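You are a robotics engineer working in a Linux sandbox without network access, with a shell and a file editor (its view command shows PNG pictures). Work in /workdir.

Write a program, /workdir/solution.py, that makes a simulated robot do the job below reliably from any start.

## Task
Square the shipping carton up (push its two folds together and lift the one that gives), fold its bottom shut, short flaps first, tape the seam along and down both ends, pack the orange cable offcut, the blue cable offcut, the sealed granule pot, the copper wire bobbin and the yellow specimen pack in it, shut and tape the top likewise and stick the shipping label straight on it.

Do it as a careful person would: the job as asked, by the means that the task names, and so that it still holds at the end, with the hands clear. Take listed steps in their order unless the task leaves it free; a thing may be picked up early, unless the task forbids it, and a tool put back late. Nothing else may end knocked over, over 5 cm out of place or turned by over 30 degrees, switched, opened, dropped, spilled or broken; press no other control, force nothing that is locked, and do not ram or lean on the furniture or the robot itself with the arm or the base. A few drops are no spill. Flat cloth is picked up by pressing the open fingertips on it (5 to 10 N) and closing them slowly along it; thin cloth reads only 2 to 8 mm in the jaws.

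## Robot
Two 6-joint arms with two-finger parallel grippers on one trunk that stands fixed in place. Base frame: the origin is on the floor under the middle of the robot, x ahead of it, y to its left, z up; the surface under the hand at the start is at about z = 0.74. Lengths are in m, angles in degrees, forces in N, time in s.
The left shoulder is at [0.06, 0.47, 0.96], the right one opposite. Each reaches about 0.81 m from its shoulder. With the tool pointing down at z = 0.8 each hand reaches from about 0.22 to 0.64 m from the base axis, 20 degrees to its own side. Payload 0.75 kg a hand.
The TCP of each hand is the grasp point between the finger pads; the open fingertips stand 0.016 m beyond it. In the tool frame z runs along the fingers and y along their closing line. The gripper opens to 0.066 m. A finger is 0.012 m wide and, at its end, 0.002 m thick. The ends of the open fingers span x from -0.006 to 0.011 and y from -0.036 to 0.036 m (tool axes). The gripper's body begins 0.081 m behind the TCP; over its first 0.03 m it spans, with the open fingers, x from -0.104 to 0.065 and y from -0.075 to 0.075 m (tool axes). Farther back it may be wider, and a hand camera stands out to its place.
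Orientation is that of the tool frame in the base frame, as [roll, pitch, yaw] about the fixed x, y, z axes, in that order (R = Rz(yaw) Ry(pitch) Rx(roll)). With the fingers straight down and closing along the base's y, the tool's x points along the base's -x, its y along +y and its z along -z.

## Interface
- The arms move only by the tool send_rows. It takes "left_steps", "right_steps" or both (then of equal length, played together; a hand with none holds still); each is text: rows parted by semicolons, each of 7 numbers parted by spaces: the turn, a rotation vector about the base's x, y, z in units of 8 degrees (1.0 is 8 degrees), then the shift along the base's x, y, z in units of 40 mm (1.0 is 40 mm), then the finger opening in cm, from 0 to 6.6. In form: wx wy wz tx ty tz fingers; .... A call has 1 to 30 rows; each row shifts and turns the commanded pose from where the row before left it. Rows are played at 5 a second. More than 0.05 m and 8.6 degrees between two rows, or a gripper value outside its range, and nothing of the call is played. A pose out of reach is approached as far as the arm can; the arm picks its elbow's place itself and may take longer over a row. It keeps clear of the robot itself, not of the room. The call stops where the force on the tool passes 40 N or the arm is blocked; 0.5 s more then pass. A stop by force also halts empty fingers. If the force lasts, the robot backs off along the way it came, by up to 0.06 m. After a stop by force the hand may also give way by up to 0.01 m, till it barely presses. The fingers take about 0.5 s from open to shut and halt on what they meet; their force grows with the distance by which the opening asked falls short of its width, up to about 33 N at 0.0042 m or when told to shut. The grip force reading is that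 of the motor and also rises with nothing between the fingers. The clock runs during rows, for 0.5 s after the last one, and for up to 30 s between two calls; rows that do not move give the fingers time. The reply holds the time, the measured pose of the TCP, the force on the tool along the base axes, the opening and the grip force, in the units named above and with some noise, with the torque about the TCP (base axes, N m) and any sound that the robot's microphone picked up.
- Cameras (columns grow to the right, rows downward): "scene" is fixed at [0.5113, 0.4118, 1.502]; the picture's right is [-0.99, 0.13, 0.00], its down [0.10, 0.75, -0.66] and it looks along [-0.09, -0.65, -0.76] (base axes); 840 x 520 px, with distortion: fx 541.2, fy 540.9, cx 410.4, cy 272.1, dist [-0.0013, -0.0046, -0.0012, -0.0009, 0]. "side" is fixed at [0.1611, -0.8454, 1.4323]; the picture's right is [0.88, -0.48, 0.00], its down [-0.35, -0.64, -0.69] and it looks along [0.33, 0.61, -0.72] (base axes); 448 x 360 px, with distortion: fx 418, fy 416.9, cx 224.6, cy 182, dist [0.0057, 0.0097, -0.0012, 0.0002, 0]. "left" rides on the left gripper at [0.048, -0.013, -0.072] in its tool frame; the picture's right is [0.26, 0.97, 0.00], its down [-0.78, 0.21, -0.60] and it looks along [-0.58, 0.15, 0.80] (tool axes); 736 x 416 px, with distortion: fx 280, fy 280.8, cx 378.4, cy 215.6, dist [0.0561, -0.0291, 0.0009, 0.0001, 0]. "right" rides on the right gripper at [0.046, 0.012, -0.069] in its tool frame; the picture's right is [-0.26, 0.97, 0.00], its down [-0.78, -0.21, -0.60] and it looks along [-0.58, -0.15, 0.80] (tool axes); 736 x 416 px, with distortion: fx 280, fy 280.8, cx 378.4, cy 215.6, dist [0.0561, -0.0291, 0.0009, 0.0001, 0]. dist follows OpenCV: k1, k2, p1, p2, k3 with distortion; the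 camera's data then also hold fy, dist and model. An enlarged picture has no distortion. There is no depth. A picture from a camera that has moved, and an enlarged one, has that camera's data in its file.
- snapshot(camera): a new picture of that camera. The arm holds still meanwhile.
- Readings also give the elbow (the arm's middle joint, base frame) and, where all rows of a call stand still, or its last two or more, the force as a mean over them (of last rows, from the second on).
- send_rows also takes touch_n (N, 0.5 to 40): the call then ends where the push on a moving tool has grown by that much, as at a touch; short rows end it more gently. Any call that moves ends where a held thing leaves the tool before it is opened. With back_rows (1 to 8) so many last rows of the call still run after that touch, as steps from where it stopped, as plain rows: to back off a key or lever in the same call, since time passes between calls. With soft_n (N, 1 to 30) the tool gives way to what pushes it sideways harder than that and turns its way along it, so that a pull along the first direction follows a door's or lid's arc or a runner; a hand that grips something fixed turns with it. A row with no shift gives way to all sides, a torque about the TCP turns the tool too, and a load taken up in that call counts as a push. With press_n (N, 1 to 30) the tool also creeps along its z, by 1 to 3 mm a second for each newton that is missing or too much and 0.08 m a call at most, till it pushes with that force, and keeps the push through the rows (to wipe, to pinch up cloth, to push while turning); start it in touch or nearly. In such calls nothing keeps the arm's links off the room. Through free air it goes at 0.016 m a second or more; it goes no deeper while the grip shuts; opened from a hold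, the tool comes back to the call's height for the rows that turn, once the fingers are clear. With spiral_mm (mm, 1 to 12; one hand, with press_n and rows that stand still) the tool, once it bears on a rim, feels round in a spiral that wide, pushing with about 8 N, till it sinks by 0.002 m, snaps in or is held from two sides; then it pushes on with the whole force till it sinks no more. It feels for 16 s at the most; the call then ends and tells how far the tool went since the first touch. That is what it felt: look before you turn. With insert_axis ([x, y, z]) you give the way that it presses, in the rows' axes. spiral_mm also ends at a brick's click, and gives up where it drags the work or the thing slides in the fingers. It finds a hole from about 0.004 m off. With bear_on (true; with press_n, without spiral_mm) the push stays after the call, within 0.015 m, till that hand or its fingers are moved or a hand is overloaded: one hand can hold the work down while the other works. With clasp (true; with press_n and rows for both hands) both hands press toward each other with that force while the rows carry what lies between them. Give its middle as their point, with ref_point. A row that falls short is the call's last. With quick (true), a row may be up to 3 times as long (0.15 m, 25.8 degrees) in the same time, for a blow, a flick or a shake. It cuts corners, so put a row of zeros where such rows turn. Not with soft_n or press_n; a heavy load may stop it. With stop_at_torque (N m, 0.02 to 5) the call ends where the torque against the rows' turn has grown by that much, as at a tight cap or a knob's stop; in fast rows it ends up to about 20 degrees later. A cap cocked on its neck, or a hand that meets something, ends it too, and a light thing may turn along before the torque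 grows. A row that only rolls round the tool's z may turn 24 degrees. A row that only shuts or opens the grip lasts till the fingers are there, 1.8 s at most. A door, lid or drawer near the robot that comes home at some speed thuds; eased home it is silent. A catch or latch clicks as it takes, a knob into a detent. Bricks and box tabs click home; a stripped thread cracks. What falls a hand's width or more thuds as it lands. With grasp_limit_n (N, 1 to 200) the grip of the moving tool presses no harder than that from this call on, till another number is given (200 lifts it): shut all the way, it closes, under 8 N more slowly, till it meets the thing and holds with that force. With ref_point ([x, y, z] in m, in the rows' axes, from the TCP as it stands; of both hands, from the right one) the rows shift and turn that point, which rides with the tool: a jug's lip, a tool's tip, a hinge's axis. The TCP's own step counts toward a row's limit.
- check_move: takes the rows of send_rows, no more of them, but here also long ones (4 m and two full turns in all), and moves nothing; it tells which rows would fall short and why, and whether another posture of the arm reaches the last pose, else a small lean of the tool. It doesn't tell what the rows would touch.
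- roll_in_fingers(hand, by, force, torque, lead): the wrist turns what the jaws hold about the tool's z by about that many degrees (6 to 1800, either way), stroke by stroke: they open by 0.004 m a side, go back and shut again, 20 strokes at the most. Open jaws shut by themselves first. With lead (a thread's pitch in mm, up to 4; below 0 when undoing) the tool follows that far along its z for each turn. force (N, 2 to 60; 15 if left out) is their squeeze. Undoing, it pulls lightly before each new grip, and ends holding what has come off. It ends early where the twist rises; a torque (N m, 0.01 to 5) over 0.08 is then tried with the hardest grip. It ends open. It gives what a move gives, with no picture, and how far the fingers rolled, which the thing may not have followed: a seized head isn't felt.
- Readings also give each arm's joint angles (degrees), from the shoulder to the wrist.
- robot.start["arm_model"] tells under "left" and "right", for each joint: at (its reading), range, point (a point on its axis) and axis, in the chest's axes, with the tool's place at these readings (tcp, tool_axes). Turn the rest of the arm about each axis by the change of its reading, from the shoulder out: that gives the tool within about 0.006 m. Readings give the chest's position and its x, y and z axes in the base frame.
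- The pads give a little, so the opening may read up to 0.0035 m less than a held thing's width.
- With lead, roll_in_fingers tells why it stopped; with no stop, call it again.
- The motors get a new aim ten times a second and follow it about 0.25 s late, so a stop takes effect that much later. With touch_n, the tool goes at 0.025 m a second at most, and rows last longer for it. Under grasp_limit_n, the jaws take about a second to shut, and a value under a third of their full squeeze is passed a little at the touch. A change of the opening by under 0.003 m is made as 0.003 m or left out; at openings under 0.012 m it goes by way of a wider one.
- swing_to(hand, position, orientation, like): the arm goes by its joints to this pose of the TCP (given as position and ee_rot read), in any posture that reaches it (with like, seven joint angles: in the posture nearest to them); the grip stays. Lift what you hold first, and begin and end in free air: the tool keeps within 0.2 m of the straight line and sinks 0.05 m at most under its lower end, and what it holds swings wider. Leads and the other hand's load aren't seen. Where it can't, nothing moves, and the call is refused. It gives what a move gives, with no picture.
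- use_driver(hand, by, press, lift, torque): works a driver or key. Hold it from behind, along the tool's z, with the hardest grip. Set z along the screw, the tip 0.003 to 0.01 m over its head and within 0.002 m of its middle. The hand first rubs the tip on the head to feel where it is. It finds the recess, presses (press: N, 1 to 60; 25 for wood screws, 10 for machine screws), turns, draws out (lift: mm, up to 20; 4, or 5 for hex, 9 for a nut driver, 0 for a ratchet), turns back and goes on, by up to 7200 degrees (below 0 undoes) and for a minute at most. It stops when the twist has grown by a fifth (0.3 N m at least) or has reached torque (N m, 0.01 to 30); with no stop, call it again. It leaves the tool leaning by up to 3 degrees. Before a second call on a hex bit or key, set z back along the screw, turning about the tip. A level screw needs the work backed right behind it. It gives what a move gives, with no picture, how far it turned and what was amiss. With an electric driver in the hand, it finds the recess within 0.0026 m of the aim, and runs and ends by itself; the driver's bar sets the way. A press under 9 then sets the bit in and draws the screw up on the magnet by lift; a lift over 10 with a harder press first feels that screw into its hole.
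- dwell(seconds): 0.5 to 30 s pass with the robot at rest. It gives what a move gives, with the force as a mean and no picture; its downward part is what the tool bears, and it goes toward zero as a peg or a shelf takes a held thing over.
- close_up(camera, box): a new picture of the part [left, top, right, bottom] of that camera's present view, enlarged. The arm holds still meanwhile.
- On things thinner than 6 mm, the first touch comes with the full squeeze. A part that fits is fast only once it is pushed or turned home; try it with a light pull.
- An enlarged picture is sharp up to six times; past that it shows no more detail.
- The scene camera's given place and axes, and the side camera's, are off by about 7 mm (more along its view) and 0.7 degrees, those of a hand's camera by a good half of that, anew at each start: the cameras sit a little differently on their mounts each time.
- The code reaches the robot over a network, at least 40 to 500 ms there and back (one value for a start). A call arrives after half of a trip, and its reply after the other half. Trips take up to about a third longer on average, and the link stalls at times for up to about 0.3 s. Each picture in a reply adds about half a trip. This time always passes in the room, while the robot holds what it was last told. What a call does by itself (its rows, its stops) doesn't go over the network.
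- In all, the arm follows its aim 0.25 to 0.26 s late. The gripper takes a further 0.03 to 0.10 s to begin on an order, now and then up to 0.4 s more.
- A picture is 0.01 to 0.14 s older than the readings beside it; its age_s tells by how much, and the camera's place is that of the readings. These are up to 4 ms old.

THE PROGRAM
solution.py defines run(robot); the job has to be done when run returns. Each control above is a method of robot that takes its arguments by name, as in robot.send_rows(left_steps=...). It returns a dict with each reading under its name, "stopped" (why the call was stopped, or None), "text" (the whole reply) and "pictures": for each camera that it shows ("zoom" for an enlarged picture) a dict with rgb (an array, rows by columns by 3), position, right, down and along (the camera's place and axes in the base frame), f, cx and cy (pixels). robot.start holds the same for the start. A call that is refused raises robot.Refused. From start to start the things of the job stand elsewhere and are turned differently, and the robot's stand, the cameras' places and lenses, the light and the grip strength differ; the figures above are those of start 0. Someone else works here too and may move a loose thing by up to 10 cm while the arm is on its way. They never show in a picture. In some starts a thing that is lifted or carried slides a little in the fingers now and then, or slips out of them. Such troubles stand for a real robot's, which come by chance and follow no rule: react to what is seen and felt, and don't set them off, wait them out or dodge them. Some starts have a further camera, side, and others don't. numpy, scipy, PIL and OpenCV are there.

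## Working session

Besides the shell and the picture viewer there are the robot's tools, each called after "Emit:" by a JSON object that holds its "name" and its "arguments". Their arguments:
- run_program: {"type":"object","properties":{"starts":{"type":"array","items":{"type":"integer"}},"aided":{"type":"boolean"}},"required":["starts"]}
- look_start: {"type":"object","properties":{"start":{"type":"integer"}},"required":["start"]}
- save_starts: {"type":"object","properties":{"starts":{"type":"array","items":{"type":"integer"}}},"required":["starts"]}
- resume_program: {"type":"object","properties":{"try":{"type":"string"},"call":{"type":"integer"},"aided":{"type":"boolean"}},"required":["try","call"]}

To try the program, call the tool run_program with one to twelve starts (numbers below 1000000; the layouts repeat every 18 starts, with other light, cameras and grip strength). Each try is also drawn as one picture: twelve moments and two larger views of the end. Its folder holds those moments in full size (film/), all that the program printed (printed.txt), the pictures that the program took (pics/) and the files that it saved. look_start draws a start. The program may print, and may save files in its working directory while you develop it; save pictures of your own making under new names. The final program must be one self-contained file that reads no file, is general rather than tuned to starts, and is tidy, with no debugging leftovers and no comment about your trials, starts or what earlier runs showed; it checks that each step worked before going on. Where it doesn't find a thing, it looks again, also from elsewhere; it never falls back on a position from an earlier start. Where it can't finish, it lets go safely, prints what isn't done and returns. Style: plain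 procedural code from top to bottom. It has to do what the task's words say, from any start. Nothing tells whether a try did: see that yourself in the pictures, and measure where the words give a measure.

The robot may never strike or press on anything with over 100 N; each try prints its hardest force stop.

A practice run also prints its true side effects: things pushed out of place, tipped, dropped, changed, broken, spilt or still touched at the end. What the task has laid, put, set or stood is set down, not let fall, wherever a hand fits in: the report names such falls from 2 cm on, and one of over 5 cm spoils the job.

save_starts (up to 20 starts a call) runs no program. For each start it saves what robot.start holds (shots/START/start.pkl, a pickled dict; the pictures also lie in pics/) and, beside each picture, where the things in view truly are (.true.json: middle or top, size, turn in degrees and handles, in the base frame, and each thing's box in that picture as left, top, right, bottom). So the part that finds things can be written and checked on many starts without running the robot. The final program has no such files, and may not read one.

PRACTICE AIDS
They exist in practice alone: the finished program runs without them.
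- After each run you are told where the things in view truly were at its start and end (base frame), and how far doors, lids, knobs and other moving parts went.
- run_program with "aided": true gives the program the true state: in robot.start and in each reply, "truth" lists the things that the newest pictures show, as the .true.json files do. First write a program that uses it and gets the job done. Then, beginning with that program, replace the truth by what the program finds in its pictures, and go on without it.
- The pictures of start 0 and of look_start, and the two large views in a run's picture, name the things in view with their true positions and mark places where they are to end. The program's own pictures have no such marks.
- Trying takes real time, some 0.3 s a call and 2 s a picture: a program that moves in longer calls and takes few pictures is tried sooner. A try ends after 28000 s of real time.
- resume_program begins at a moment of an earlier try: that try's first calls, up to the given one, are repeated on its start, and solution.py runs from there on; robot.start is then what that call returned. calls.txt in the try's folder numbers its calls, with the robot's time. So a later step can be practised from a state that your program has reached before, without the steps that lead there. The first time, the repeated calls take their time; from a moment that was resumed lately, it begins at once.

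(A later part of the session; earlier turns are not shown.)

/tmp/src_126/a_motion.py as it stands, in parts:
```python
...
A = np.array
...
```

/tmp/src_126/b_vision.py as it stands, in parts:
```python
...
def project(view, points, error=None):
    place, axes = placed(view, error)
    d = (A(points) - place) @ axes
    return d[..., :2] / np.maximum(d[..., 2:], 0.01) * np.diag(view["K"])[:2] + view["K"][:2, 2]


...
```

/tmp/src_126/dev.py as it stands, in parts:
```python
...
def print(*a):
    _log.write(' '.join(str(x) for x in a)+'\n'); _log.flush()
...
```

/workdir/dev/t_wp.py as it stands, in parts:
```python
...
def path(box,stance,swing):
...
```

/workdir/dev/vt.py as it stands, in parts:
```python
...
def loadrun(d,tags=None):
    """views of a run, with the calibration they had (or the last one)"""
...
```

View /workdir/runs/126_start254/film.png

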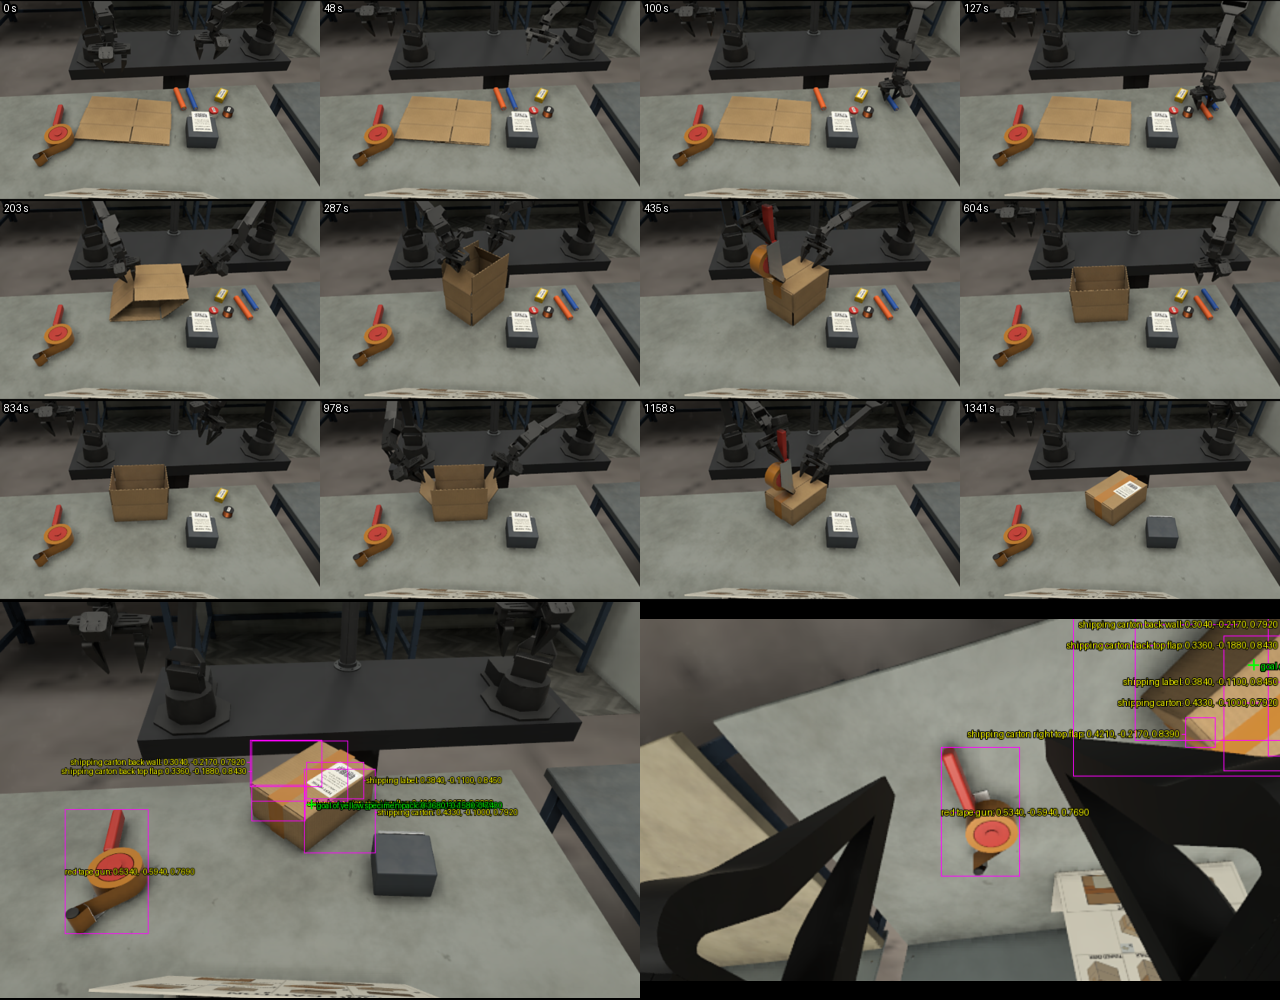

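View /workdir/runs/126_start258/film.png

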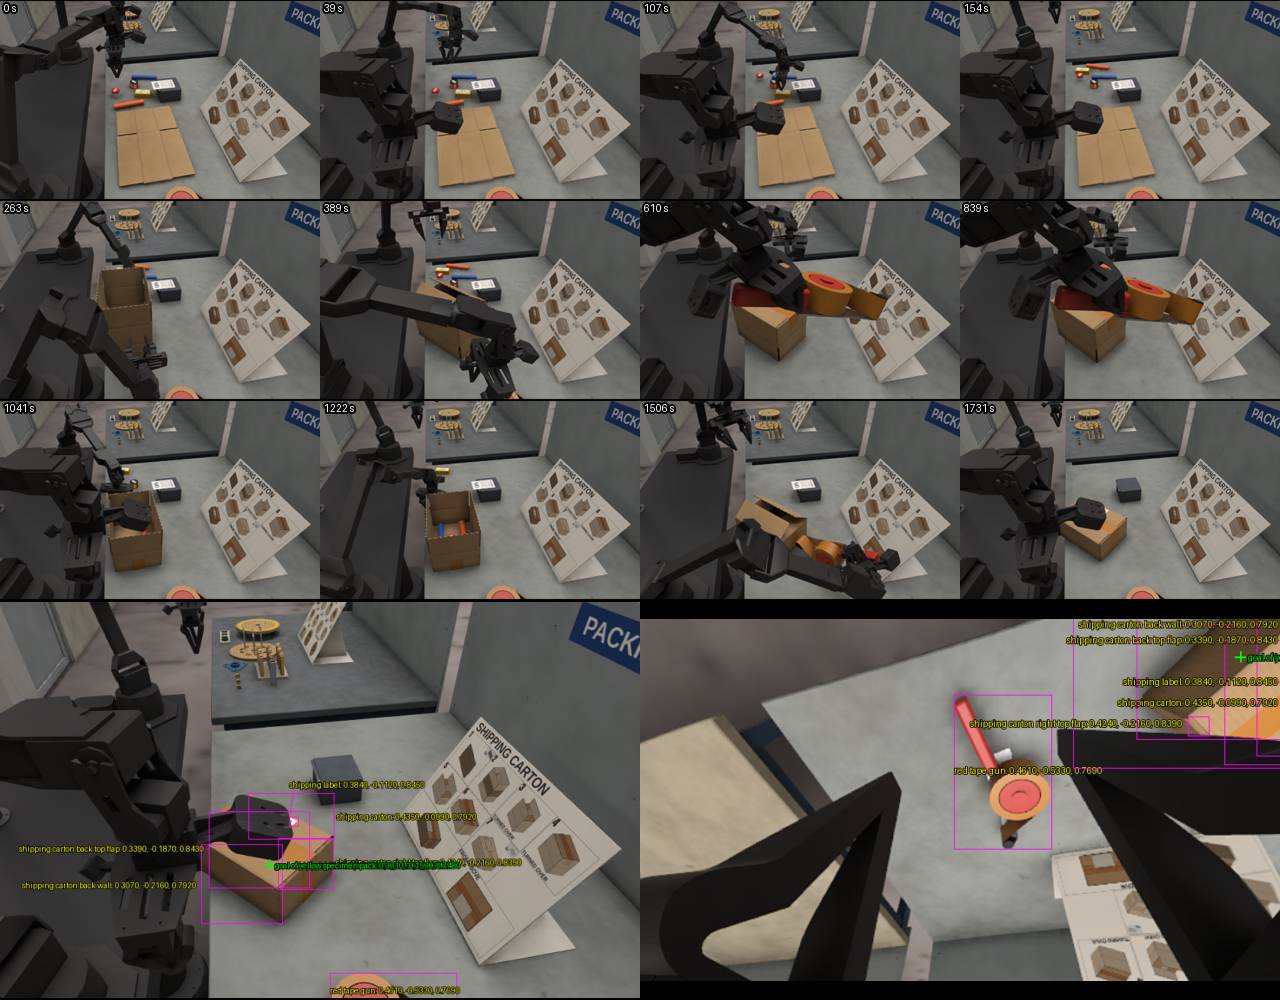

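```bash
cd /workdir && python - <<'E'
import cv2,numpy as np,glob,os
def pics(s): return sorted(glob.glob(f'runs/126_start{s}/pics/*.png'),key=lambda f:int(os.path.basename(f).split('_')[0]))
def lab(f,s,k=0.62):
    im=cv2.resize(cv2.imread(f),None,fx=k,fy=k); cv2.putText(im,f'{s} {os.path.basename(f)[:-4]}',(4,16),0,0.55,(0,255,0),2); return im
rows=[]
for s in (254,255,257,258):
    p=pics(s); rows.append(np.hstack([lab(p[i],s) for i in (-18,-17,-16)]))
cv2.imwrite('/tmp/m1.png',np.vstack(rows))
rows=[]
S=(242,237,252,253,254,255,256,257,258,259,260,261)
for n,part in enumerate((S[:6],S[6:])):
    rows=[np.hstack([lab(pics(s)[i],s,0.55) for i in (-7,-6,-1)]) for s in part]
    cv2.imwrite(f'/tmp/m{n+2}.png',np.vstack(rows))
E
```

```text
(no output)
```

View /tmp/m1.png

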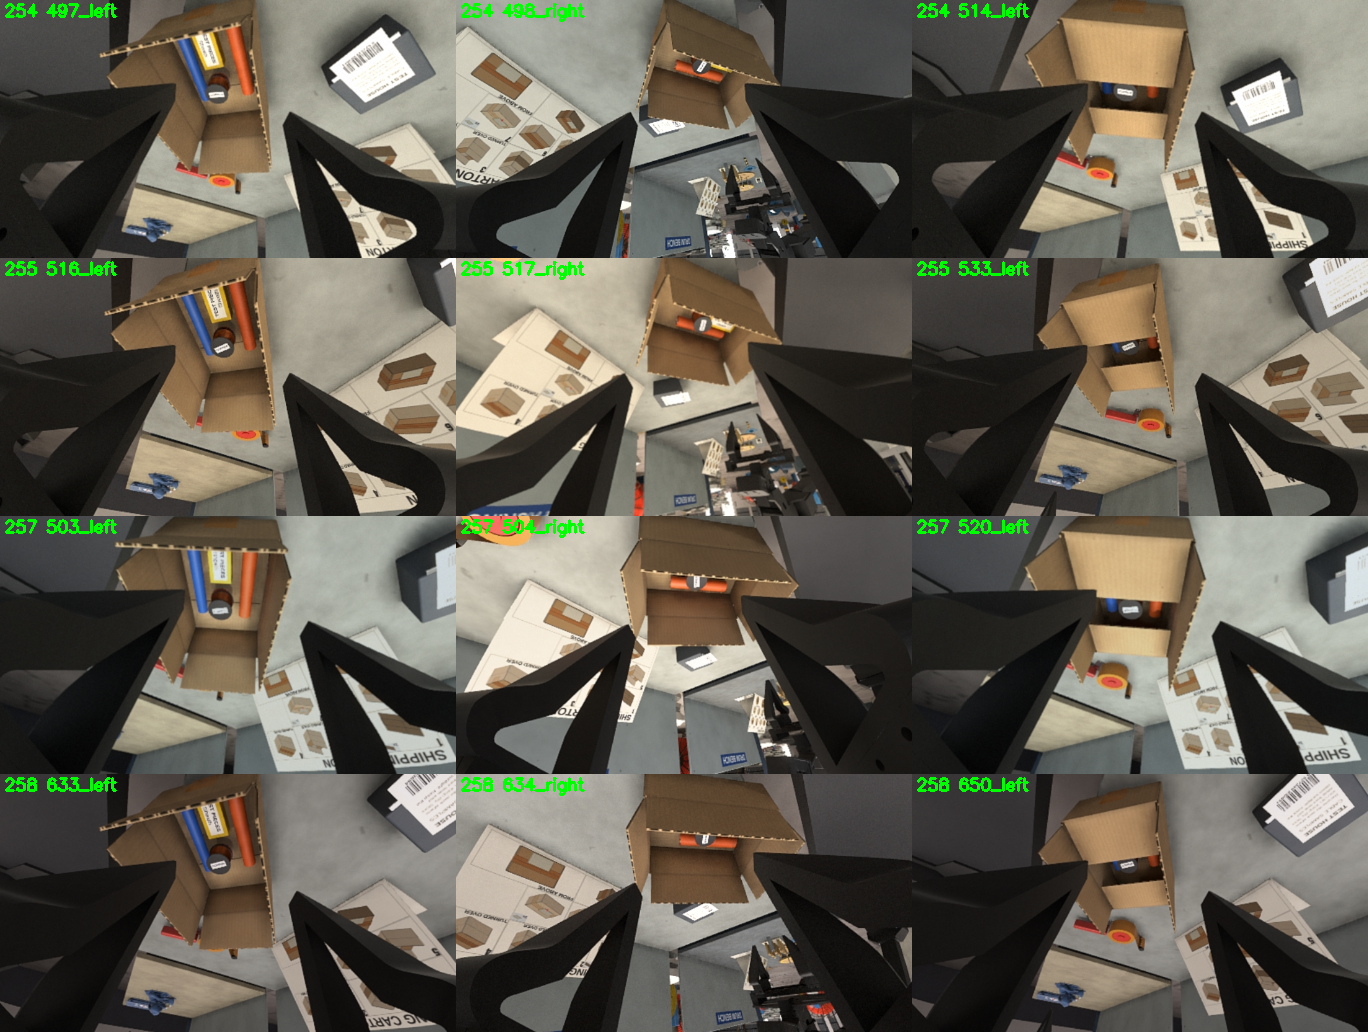

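View /tmp/m2.png

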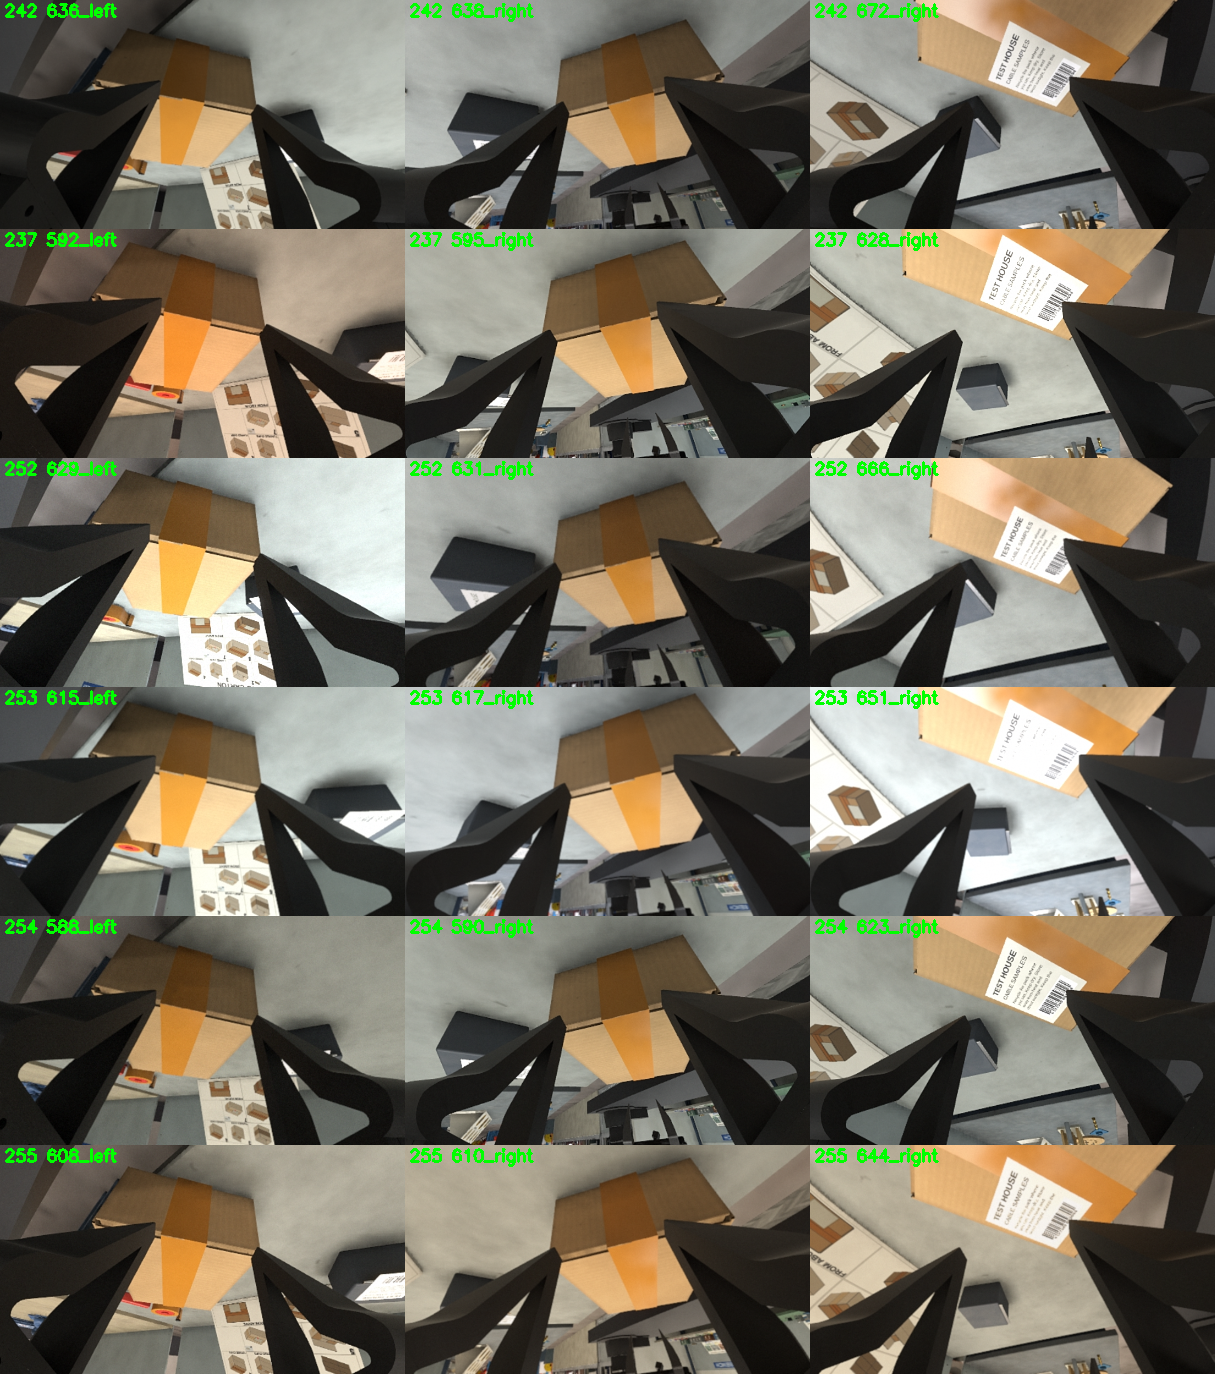

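View /tmp/m3.png

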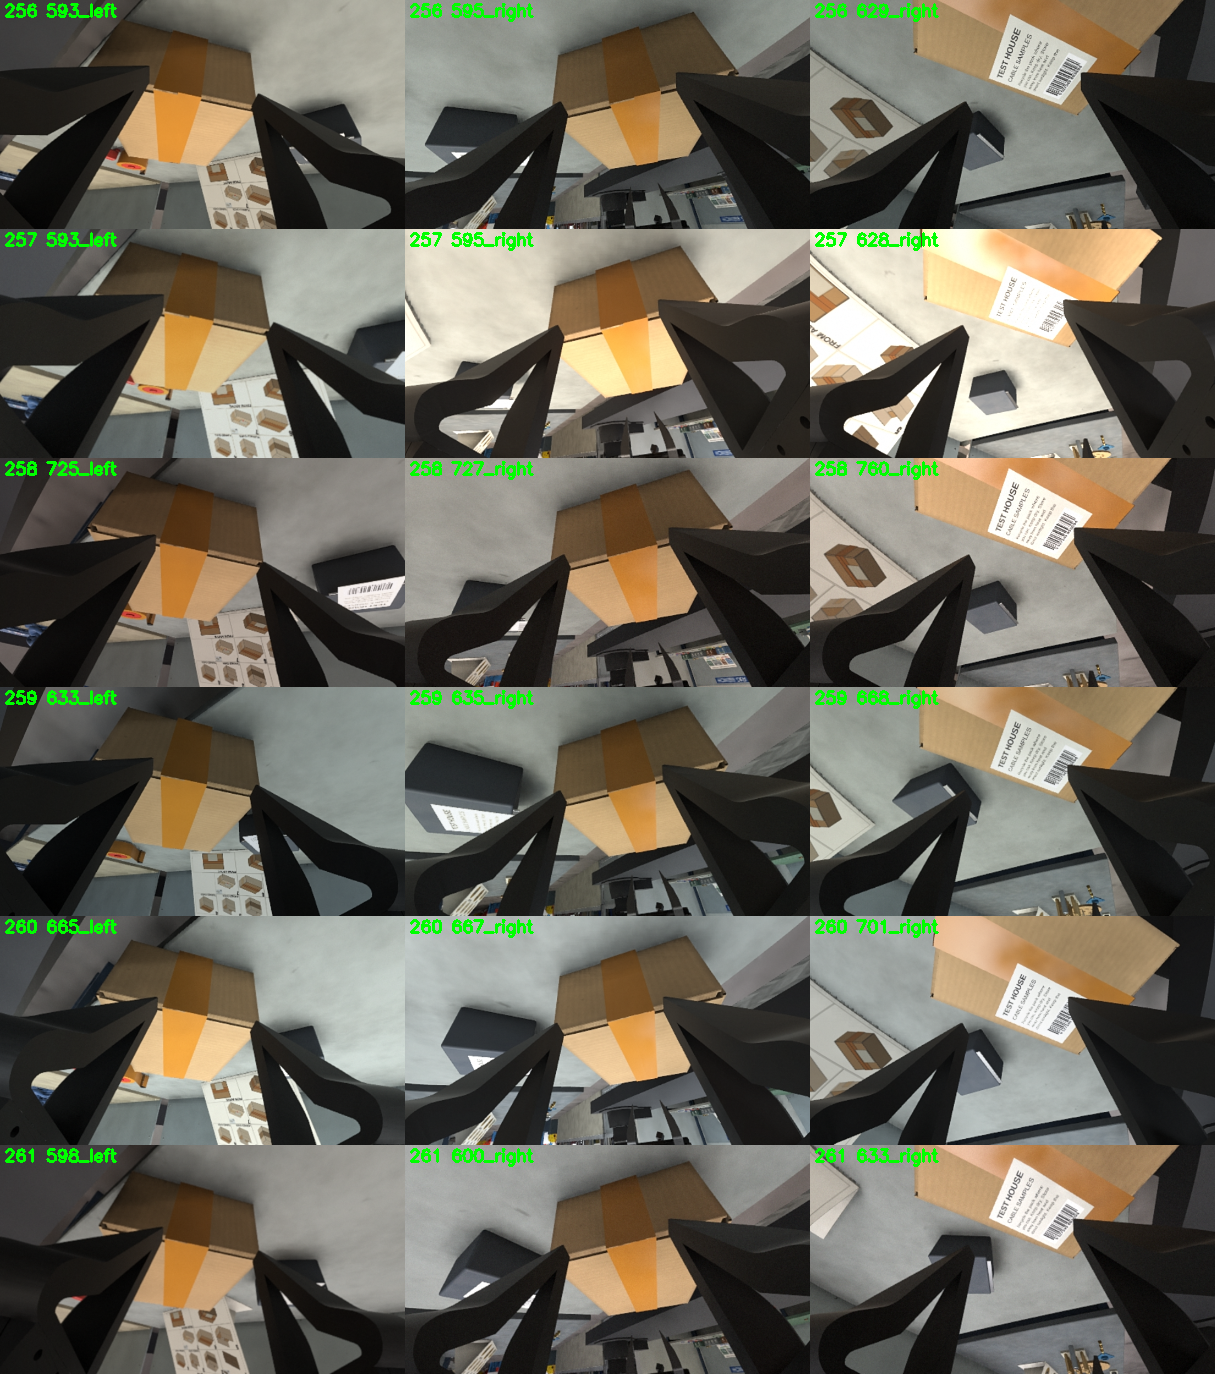

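```bash
cd /workdir && sed -n '/^def shows_tape/,$p' src/j_tape.py; python - <<'E'
import cv2,numpy as np,glob,os
def pics(s): return sorted(glob.glob(f'runs/126_start{s}/pics/*.png'),key=lambda f:int(os.path.basename(f).split('_')[0]))
def lab(f,k=0.46):
    im=cv2.resize(cv2.imread(f),None,fx=k,fy=k); cv2.putText(im,f'{os.path.basename(f)[:-4]}',(4,16),0,0.55,(0,255,0),2); return im
p=[f for f in pics(258) if 215<int(os.path.basename(f).split('_')[0])<440]; print([os.path.basename(f) for f in p])
ims=[lab(f) for f in p]; ims+= [ims[0]*0]*(-len(ims)%4)
cv2.imwrite('/tmp/m1.png',np.vstack([np.hstack(ims[i:i+4]) for i in range(0,len(ims),4)]))
E
```

```text
def shows_tape(hand, *lines):
    """Look from a hand's end of the carton whether tape, which is of a stronger colour than the card beside it, lies all along these lines."""
    _, az, _, n = carton_axes()
    view, shares = look_from(hand, *vantage(hand, np.concatenate(lines), az + 180 * (hand == "right"), 35)), []
    for line in lines:
        pixels = project(view, line + np.multiply.outer((0, 0.05, -0.05), n)[:, None])
        middle, *beside = sample(np.float32(view["strength"]), pixels)
        shares.append(np.mean((middle > np.median(beside) + 0.15) | ~in_sight(view, pixels)[0]))
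    return min(shares) > 0.9


def is_taped(down=0.034):
    """Whether tape lies all along the seam and that far down both ends."""
    centre, _, e, _ = carton_axes()
    top = at_height(centre, carton_top() - 0.004)
    return all(shows_tape(hand, np.linspace(top, top + out * 0.112, 12), top + out * HALF_LENGTH - np.outer(np.linspace(0.014, down, 5), Z))
               for hand, out in (("left", -e), ("right", e)))


def is_taped_below():
    centre, _, e, _ = carton_axes()
    return any(shows_tape(hand, centre + out * HALF_LENGTH + np.outer(TABLE + np.linspace(0.018, 0.034, 5), Z)) for hand, out in (("left", -e), ("right", e)))


def tape_up():
    for down in (0.048, 0.034, 0.034, 0.034, 0.034):
        slide_to(work_place(), 0.04)
        take_gun()
        if sees_gun():
            tape_seam()
        put_gun_down(S["gun home"])
        see_carton(loose=20)
        if is_taped(down):
            return
    raise Failed("the tape does not lie all along the seam and down both ends")
['220_right.png', '222_left.png', '223_right.png', '225_left.png', '228_right.png', '241_left.png', '291_right.png', '293_left.png', '294_right.png', '296_left.png', '298_right.png', '311_left.png', '319_right.png', '321_left.png', '322_right.png', '324_left.png', '326_right.png', '339_left.png', '377_right.png', '379_left.png', '380_right.png', '382_left.png', '384_right.png', '386_left.png', '388_left.png', '401_left.png', '402_right.png', '422_left.png', '423_right.png', '425_left.png', '428_left.png']
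```

View /tmp/m1.png

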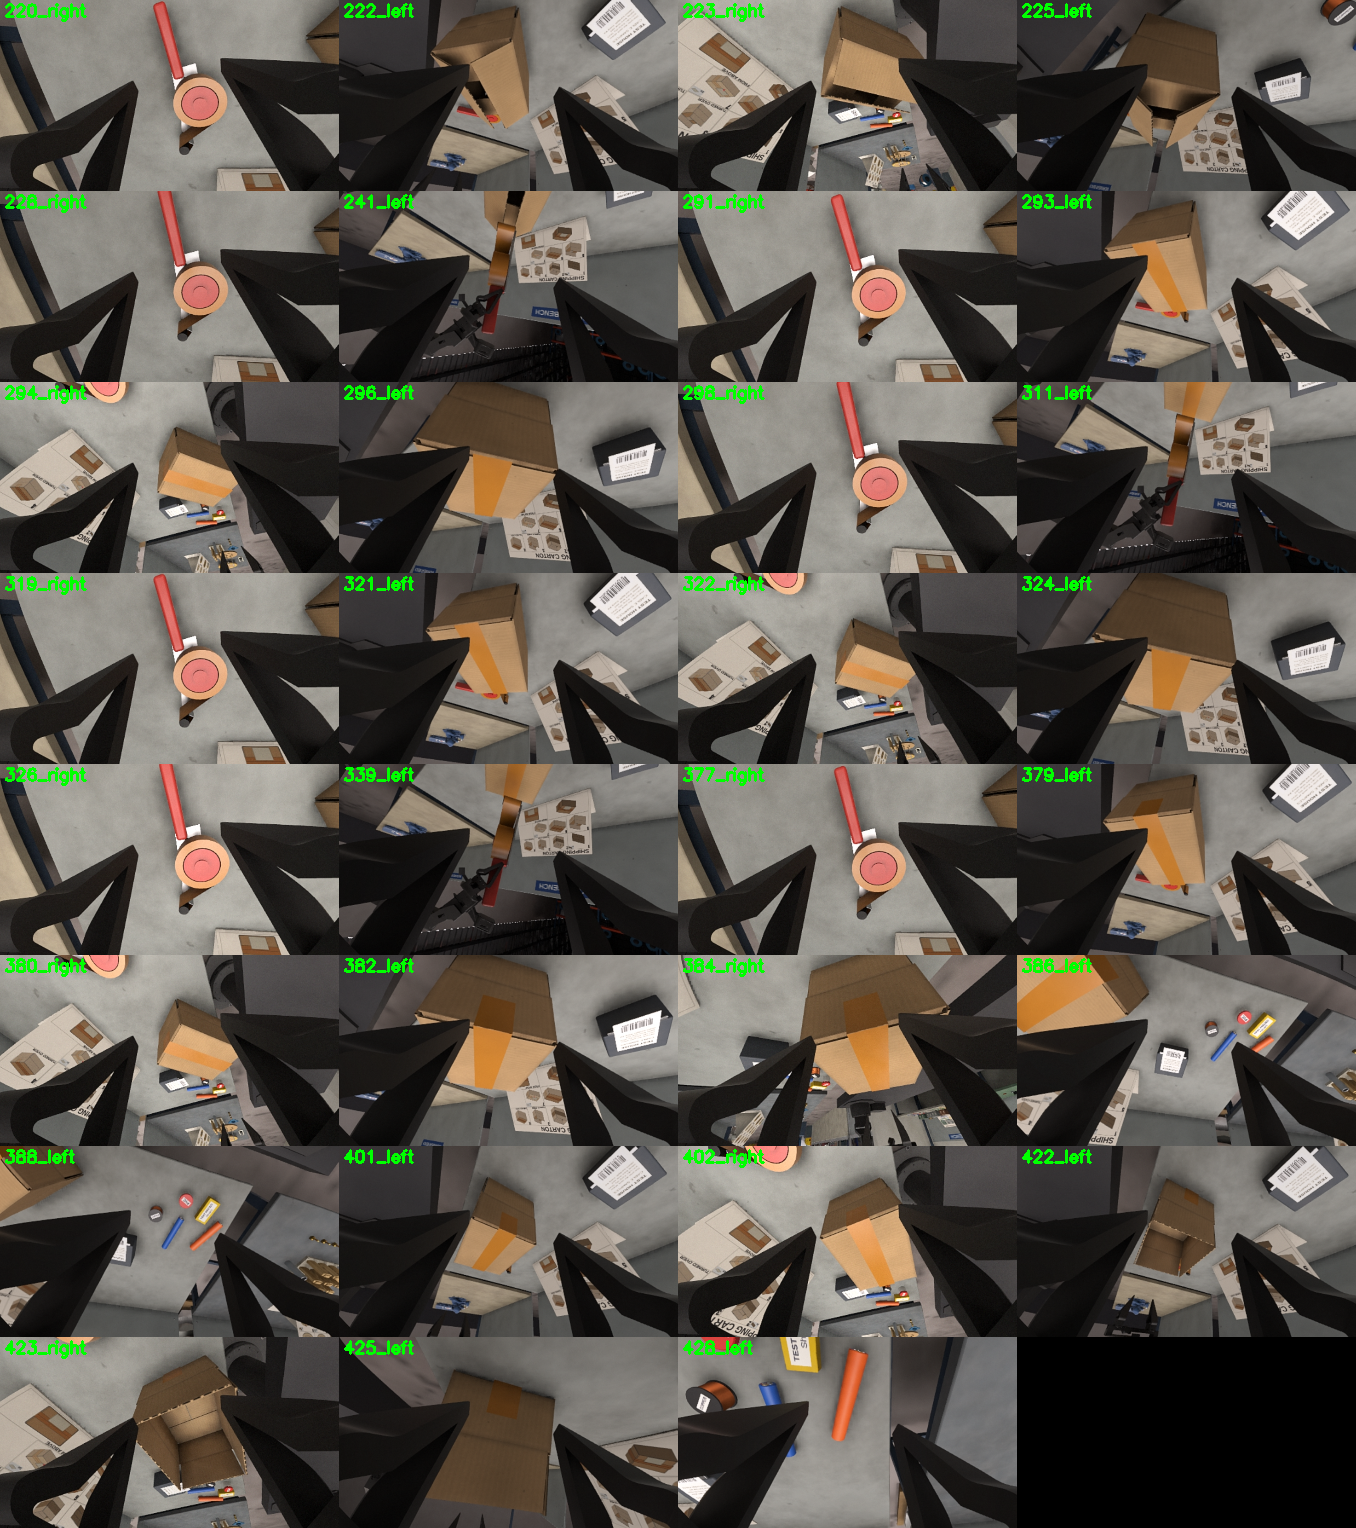

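```bash
cd /workdir && sed -n '1,/^def shows_tape/p' src/j_tape.py; awk 'NR>=168 && NR<=345' runs/126_start258/calls.txt | cut -c1-150 | head -60
```

```text
# ---------------------------------------------------------------- the tape gun

GUN_GRIP, GUN_TILT = 0.052, 25  # where on its handle it is taken, and at what tilt
GUN_SWINGS = (47, 38, 28, 57)  # how far it may swing down in the fingers when it is lifted
SWINGING_GRIP = 15  # a grip so light that it swings as far as it can, which keeps the wrist bent all along the seam
FIRST_LEAN, LAST_LEAN = 61, -67  # of the gun on the two end walls


def gun_in_hand(x):
    """The gun's origin and axes in the tool frame, from how far it has swung and twisted, and slid along its three axes."""
    G = rot(Z, 180) @ rot(Y, x[0]) @ DOWN @ rot(Z, x[1])
    return A([0.002, 0, -0.009]) - G @ (A([GUN_GRIP - 0.004, 0, 0]) + x[2:5]), G


def note_gun(x):
    S["gun"] = A(x, float)
    origin, G = gun_in_hand(S["gun"])
    S["load"]["right"] = origin + np.concatenate([filled(part, 0.025) for part in (HANDLE, ROLL, NOSE)]) @ G.T


def roller_at(p, forward, lean):
    """The waypoint that puts the gun's roller at p, its nose leaning that far from straight down toward the way it goes."""
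    origin, G = gun_in_hand(S["gun"])
    nose, roll = forward * sin(lean) - Z * cos(lean), -forward * cos(lean) - Z * sin(lean)
    R = np.stack([nose, roll, np.cross(nose, roll)], 1) @ G.T
    return p - R @ (origin + G @ ROLLER), R


def gun_grip(place, tilt, spare):
    """The pose that grips the lying gun; a little askew where the wrist would else have less than that leeway there and just above."""
    p = at_height(frame(*place)(X * GUN_GRIP), TABLE + 0.021)
    return p, max((tool(place[2] + turn, tilt, 180) for turn in (0, 3, -3, 6, -6, 9, -9)),
                  key=lambda R: min(spare, *(leeway("right", p + Z * up, R) for up in (0, 0.02, 0.04, 0.07))))


def has_gun():
    return "right" in S["load"] and 0.015 < opening("right") < 0.027


def see_lying_gun(expected):
    S["load"].pop("right", None)
    note(GUN, expected)
    if not seek(GUN, [look_from("right", *vantage("right", S["clouds"][GUN], np.clip(expected[2], -45, 45), 70))]):
        search(GUN)


def take_gun():
    for _ in range(4):
        see_lying_gun(S["at"][GUN])
        S.setdefault("gun home", S["at"][GUN])
        p, R = gun_grip(S["at"][GUN], GUN_TILT, 0.004)
        travel(right=(p - 0.05 * R[:, 2], R, 0.045))
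        settle(right=(p - 0.05 * R[:, 2], R))
        if feel_along("right", 0.05 * R[:, 2], 0.003):
            grip("right", 0, hold=6, grasp_limit_n=SWINGING_GRIP)
            move("right", shifted("right", Z * 0.1, R @ rot(Y, 10)), step=0.006, turn=1)
            move("right", shifted("right", Z * 0.08), step=0.012, hold=2)
            grip("right", 0, grasp_limit_n=200)
            note_gun([GUN_SWINGS[0], 0, 0, 0, 0])
            if has_gun():
                return S["clouds"].pop(GUN)
        let_go("right", 0.045)
    raise Failed("the tape gun could not be taken")


def put_gun_down(place):
    """Nose first, so that it swings level in the fingers as it comes down. If it has slipped or slid, it is taken anew."""
    for _ in range(4):
        if not has_gun():
            take_gun()
        p, R = gun_grip(place, np.clip(S["gun"][0] - 3, 20, 33), 0.014)
        travel(right=(p + Z * 0.1, R))
        if has_gun():
            if move("right", (p + Z * 0.002,), step=0.006, hold=2):
                move("right", (p + Z * 0.002, R), step=0.003, turn=1)
            let_go("right", 0.045)
            see_lying_gun(place)
            if np.linalg.norm((S["at"][GUN] - place) * [1, 1, 0.0015]) < 0.035:
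                return
    raise Failed("the tape gun could not be put down")


def sees_gun():
    """Hold the gun over the seam and measure, looking along the seam, how it hangs in the fingers. False if it has slid too far."""
    centre, az, e, _ = carton_axes()
    travel(right=roller_at(at_height(centre, carton_top() + 0.1) + e * 0.03, -e, 0))

    def shape(x):
        (p, R), (origin, G) = pose("right"), gun_in_hand(x)
        return [("tape", [p + (origin + part @ G.T) @ R.T for part in (ROLL, BAND)])]

    whole = pose("right")[0] + S["load"]["right"] @ pose("right")[1].T
    for turn, slope in ((0, 15), (15, 30), (-15, 25)):
        view = look_from("left", *vantage("left", whole, az + turn, slope))
        fits = [fit([view], shape, (swing, 0, slid, 0, 0), (8, 0.7, 0.006, 0.002, 0.008), (30, 20, 12, 8, 5, 3))
                for slid, swing in product((0, -0.03, -0.06), GUN_SWINGS)]
        x, _, agree = max(fits, key=lambda tried: tried[2][0, 0] * (1 + 5 * tried[0][2]))
        if has_gun() and agree[0, 0] > max(14, 0.25 * agree[0, 1]):
            note_gun(x)
            return x[2] > -0.02
    return False


def tape_seam():
    """Run the tape up the far end, along the seam and down the near end, while the left hand holds the flaps and the carton.

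    If the gun meets something on its way there, or the tape does not take, both hands back off."""
    centre, az, e, n = carton_axes()
    top, wall = at_height(centre, carton_top()), HALF_LENGTH + ROLLER_RADIUS

    def roller(along, up, lean, press=0, aside=0):
        """A waypoint for the roller; press is in newtons, downward."""
        p = top + e * along + Z * up + n * aside
        return roller_at(p - press * give("right", p) * (1.3 * Z + 0.3 * n), -e, lean)

    def roll(*points, step=0.004, aside=0):
        move("right", *(roller(*point, aside=aside) for point in points), step=step, turn=3, hold=1)

    def holding(p, press):
        return p - Z * (0.002 + press * give("left", p))

    def hold_down(p, R, gap):
        travel(left=tip_at(p + Z * 0.075, R, gap))
        move("left", tip_at(holding(p, 15), R), step=0.006, hold=1)

    def let_up(rise=0.07):
        move("left", shifted("left", Z * rise), shifted("left", Z * (rise + 0.03) + n * 0.16))

    def back_off():
        roll((wall + 0.06, -0.02, FIRST_LEAN), (wall + 0.06, 0.12, FIRST_LEAN), step=0.012, aside=-0.05)

    def tape_wall(side, lean, ups, asides):
        """Push the roller on an end wall, deeper and farther aside until the tape is heard to unroll, and roll it through these heights."""
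        S["heard"] = ""
        for aside, depth in product(asides, (-0.004, 0.008, 0.013, 0.018, 0.023)):
            roll((side * (wall - depth), ups[0], lean), step=0.003, aside=aside)
            if "rip" in S["heard"]:
                break
        roll(*((side * (wall - max(depth, 0.004) - 0.005), up, lean) for up in ups[1:]), step=0.003, aside=aside)
        return "rip" in S["heard"]

    travel(right=roller(wall + 0.02, -0.04, FIRST_LEAN))
    if S["reply"]["stopped"]:
        return back_off()
    settle(right=roller(wall + 0.02, -0.04, FIRST_LEAN))
    hold_down(top, tool(az, 48), OPEN)
    if not tape_wall(1, FIRST_LEAN, (-0.04, -0.046, 0.02), (0, -0.011, 0.011)):
        back_off()
        return let_up(0.07 + FLAP)
    move("left", tip_at(holding(top - 0.07 * e, 11), tool(az, 48)), step=0.008)
    roll((wall, 0.04, 50), (0.104, 0.035, 0), step=0.008)
    settle(right=roller(0.104, 0.035, 0))
    roll((0.104, ROLLER_RADIUS, 0, 14))
    roll((0.04, ROLLER_RADIUS, 0, 14))
    let_up()
    roll((-0.04, ROLLER_RADIUS, 0, 14), (-0.118, ROLLER_RADIUS, -5, 14))
    roll((-0.125, 0.03, -10), (-wall - 0.014, 0.015, LAST_LEAN), step=0.008)
    hold_down(top - 0.035 * e + 0.025 * n, tool(az - 47, 48), 0)
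    roll((-wall - 0.014, -0.016, LAST_LEAN))
    tape_wall(-1, LAST_LEAN, (-0.016, -0.052), (0.005, 0.016, -0.006))
    roll((-wall - 0.03, -0.044, -50), (-wall - 0.04, 0.08, -25), step=0.008)
    let_up()
    note_carton(np.r_[S["box"][:4], 90, 90, 90, 90])


def shows_tape(hand, *lines):
168 398.7 s send_rows
169 401.7 s send_rows
170 404.6 s send_rows
171 408.7 s send_rows
172 411.2 s send_rows
173 412.7 s send_rows
174 419.5 s send_rows
175 422.0 s send_rows
176 424.0 s send_rows
177 424.2 s snapshot
178 431.7 s send_rows
179 435.4 s send_rows
180 440.1 s send_rows
181 442.2 s send_rows
182 443.7 s send_rows
183 450.1 s send_rows
184 450.3 s snapshot
185 454.4 s send_rows
186 454.6 s snapshot
187 454.9 s snapshot
188 457.0 s send_rows
189 457.2 s snapshot
190 460.9 s send_rows
191 461.1 s snapshot
192 468.3 s send_rows
193 469.2 s send_rows
194 470.3 s send_rows
195 473.1 s send_rows
196 476.0 s send_rows
197 480.1 s send_rows
198 482.6 s send_rows
199 484.1 s send_rows
200 490.9 s send_rows
201 493.4 s send_rows
202 495.3 s send_rows
203 495.5 s snapshot
204 499.9 s send_rows
205 500.8 s send_rows
206 503.1 s send_rows
207 507.4 s send_rows
208 509.3 s send_rows
209 511.0 s send_rows
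210 516.9 s send_rows
211 519.4 s send_rows
212 526.1 s send_rows
213 527.0 s send_rows
214 527.9 s send_rows
215 531.0 s send_rows
216 535.3 s send_rows
217 537.4 s send_rows
218 544.1 s send_rows
219 548.0 s send_rows
220 554.9 s send_rows
221 556.2 s send_rows
222 558.7 s send_rows
223 563.4 s send_rows
224 565.9 s send_rows
225 567.5 s send_rows
226 569.2 s send_rows
227 570.5 s send_rows
```

```bash
cd /workdir && sed -n '/^# hue from/,/^def view_of/p' src/b_vision.py; sed -n '/^ITEMS/,/^TAGS/p;/^def votes_for/,/^def best/p;/^def tag_votes/,/^def find_/p' src/c_things.py src/b_vision.py; grep -n -i "bobbin\|copper\|NOT IN\|JAM\|FAILED" runs/125_start243/log.txt; python - <<'E'
exec(open('/workdir/dev/vt.py').read())
V=loadrun('125_start243')
for i,v in enumerate(V): print(i,v['tag'],os.path.basename(v['file']),[t['centre'] for n,t in v['truth'].items() if n=='copper wire bobbin']) if i>50 else 0
E
```

```text
# hue from, hue to, strength from, strength to, least brightness; all against the grey of the table
COLOURS = {"card": (42, 95, 0.14, 0.55, 0.25), "yellow": (76, 100, 0.42, 9, 0.2), "tape": (48, 75, 0.5, 9, 0.2),
           "orange": (20, 48, 0.36, 9, 0.3), "copper": (25, 55, 0.4, 9, 0.1), "red": (-12, 17, 0.25, 9, 0.2),
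           "blue": (200, 260, 0.25, 9, 0.15)}
DARK = 0.36
MARGIN = 8
PLATFORM_FRONT, PLATFORM_TOP = 0.17, 0.833


def view_of(camera, picture):
ITEMS = {ORANGE: ("orange", 0.15, 0.028, 0.028), BLUE: ("blue", 0.15, 0.024, 0.024), POT: ("red", 0.044, 0.044, 0.04),
         BOBBIN: ("copper", 0.048, 0.048, 0.036), PACK: ("yellow", 0.084, 0.042, 0.028)}
TAGS = {BOBBIN: (0.0305, 0.0127), PACK: (0.07, 0.027)}  # the white tags on their tops
def votes_for(views, colour, grid, holes=1):
    """For each point of a grid: 1 where the views show the colour, -1 where they show another, 0 where none can tell.

    Holes of up to so many cells, such as a glare or a tag, are filled."""
    votes = np.nan_to_num(2 * spread_out(views, grid, lambda view: likeness(view, colour)) - 1)
    return cv2.morphologyEx(votes, cv2.MORPH_CLOSE, np.ones((holes, holes)))


def best_place(votes, grid, pattern, azimuths):
def tag_votes(views, name, grid):
    """Votes for white, where the item's own colour lies near and no other item's right beside it."""
    votes = np.nan_to_num(np.clip(spread_out(views, grid, lambda view: 2 * above_table(view) - 1), -1, 1), nan=-0.5)
    own = np.max([votes_for([view], ITEMS[name][0], grid) for view in views], 0)
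    other = np.max([votes_for(views, colour, grid) for colour in {"red", "yellow", "card"} - {ITEMS[name][0], name == PACK and "card"}], 0)
    return np.where((cv2.dilate(own, np.ones((25, 25))) > 0.3) & (cv2.dilate(other, np.ones((7, 7))) < 0.3), votes, np.float32(-1))


def above_table(view):
    """How much whiter than the table each pixel is."""
    return view["white"] - np.median(view["white"][(view["bright"] > 0.55) & (view["strength"] < 0.08)])


def label_shape(x):
    length, width, height = LABEL
    return [("white", [frame(*x, height)(block((-length / 2, length / 2), (-width / 2, width / 2), (0,)))]),
            ("dull", [frame(*x)(FEEDER)])]


def find_label(views):
44:  NOT IN 299 orange cable offcut
60:  [404] take left copper wir True tilt 0 gap 42.5
62:  [421] take right copper wir True tilt 0 gap 42.8
64:  FORCED drop copper wire bobbin 296 3 973
65:  NOT IN 426 copper wire bobbin
66:  FELL IN 485 copper wire bobbin True
67:MARK pcopper call 486 t= 1146.8
83:  JAM 561
89:FAILED longs2 568 the hands could not get to the carton's ends
51 fell_in 364_right.png [[0.339, 0.16, 0.758]]
52 fell_in 367_right.png [[0.339, 0.16, 0.758]]
53 take 371_left.png [[0.339, 0.16, 0.758]]
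54 take 388_right.png [[0.339, 0.16, 0.758]]
55 sees_carton 399_left.png [[0.339, 0.16, 0.758]]
56 take 411_left.png [[0.339, 0.16, 0.758]]
57 take 429_right.png [[0.339, 0.16, 0.758]]
58 sees_carton 439_left.png [[0.339, 0.16, 0.758]]
59 take 451_left.png [[0.339, 0.16, 0.758]]
60 take 467_right.png [[0.294, 0.007, 0.758]]
61 fell_in 484_left.png [[0.289, 0.004, 0.758]]
62 fell_in 487_left.png [[0.289, 0.004, 0.758]]
63 fell_in 490_left.png [[0.289, 0.004, 0.758]]
64 fell_in 493_left.png [[0.289, 0.004, 0.758]]
65 fell_in 496_right.png [[0.289, 0.004, 0.758]]
66 fell_in 499_right.png [[0.289, 0.004, 0.758]]
67 fell_in 503_left.png [[0.289, 0.004, 0.758]]
68 fell_in 506_left.png [[0.289, 0.004, 0.758]]
69 fell_in 509_left.png [[0.289, 0.004, 0.758]]
70 fell_in 512_left.png [[0.289, 0.004, 0.758]]
71 fell_in 515_right.png [[0.289, 0.004, 0.758]]
72 fell_in 518_right.png [[0.289, 0.004, 0.758]]
73 fell_in 521_left.png [[0.289, 0.004, 0.758]]
74 fell_in 524_left.png [[0.289, 0.004, 0.758]]
75 fell_in 527_left.png [[0.289, 0.004, 0.758]]
76 fell_in 530_left.png [[0.289, 0.004, 0.758]]
77 fell_in 534_right.png [[0.289, 0.004, 0.758]]
78 fell_in 537_right.png [[0.289, 0.004, 0.758]]
79 fell_in 540_right.png [[0.289, 0.004, 0.758]]
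80 take 544_left.png [[0.289, 0.004, 0.758]]
81 take 561_right.png [[0.236, -0.037, 0.758]]
82 sees_carton 573_left.png [[0.235, -0.038, 0.758]]
83 sees_carton 590_left.png [[0.235, -0.038, 0.758]]
84 sees_carton 591_right.png [[0.235, -0.038, 0.758]]
85 inside 593_right.png [[0.235, -0.038, 0.758]]
86 sees_carton 610_left.png [[0.235, -0.038, 0.758]]
87 sees_carton 611_right.png [[0.235, -0.038, 0.758]]
88 sees_carton 621_left.png [[0.235, -0.038, 0.758]]
89 sees_carton 622_right.png [[0.235, -0.038, 0.758]]
```

```bash
cd /workdir && python - <<'E'
exec(open('/workdir/dev/vt.py').read())
V=loadrun('125_start243')
ims=[]
for i in (60,61,62,65,67,71,73,77,79):
    v=V[i]; im=cv2.imread(v['file']); t=v['truth']['copper wire bobbin']; q=project(v,A([t['centre']]))[0]
    cv2.circle(im,tuple(np.int32(q)),30,(0,255,0),1); cv2.putText(im,'%d tilt %s'%(i,t.get('tilt')),(4,20),0,0.7,(0,255,0),2); ims.append(cv2.resize(im,None,fx=0.62,fy=0.62))
cv2.imwrite('/tmp/m1.png',np.vstack([np.hstack(ims[i:i+3]) for i in (0,3,6)]))
print(V[61]['truth']['copper wire bobbin'])
E
sed -n '/^def item_shape/,/^def find_item/p;/^def refine/,/^def /p' src/c_things.py
```

```text
{'name': 'copper wire bobbin', 'centre': [0.289, 0.004, 0.758], 'size': [0.048, 0.048, 0.036], 'yaw': -83.0, 'tilt': 0, 'foot_top_z': [0.74, 0.776]}
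def refine(views, shape, rough, least=12, share=0.5):
    """Fit a shape's place on the table from a rough one; None unless most of its outline agrees."""
    x, _, agree = fit(views, shape, rough, (0.015, 0.015, 10), (14, 8, 5, 3))
    return x if agree[:, 0].sum() >= max(least, share * agree[:, 1].sum()) else None


def find_flat(views):
def item_shape(name):
    colour, _, _, height = ITEMS[name]
    parts = [(colour, drum(0.022, (0.03, 0.04)) if name == POT else item_corners(name))] * (name != BOBBIN)
    if name in TAGS:
        parts.append(("white", block(*A(TAGS[name])[:, None] * [-0.5, 0.5], (height,))))
    return lambda x: [(colour, [frame(*x)(corners)]) for colour, corners in parts]


def find_item(views, name, x_range, y_range):
```

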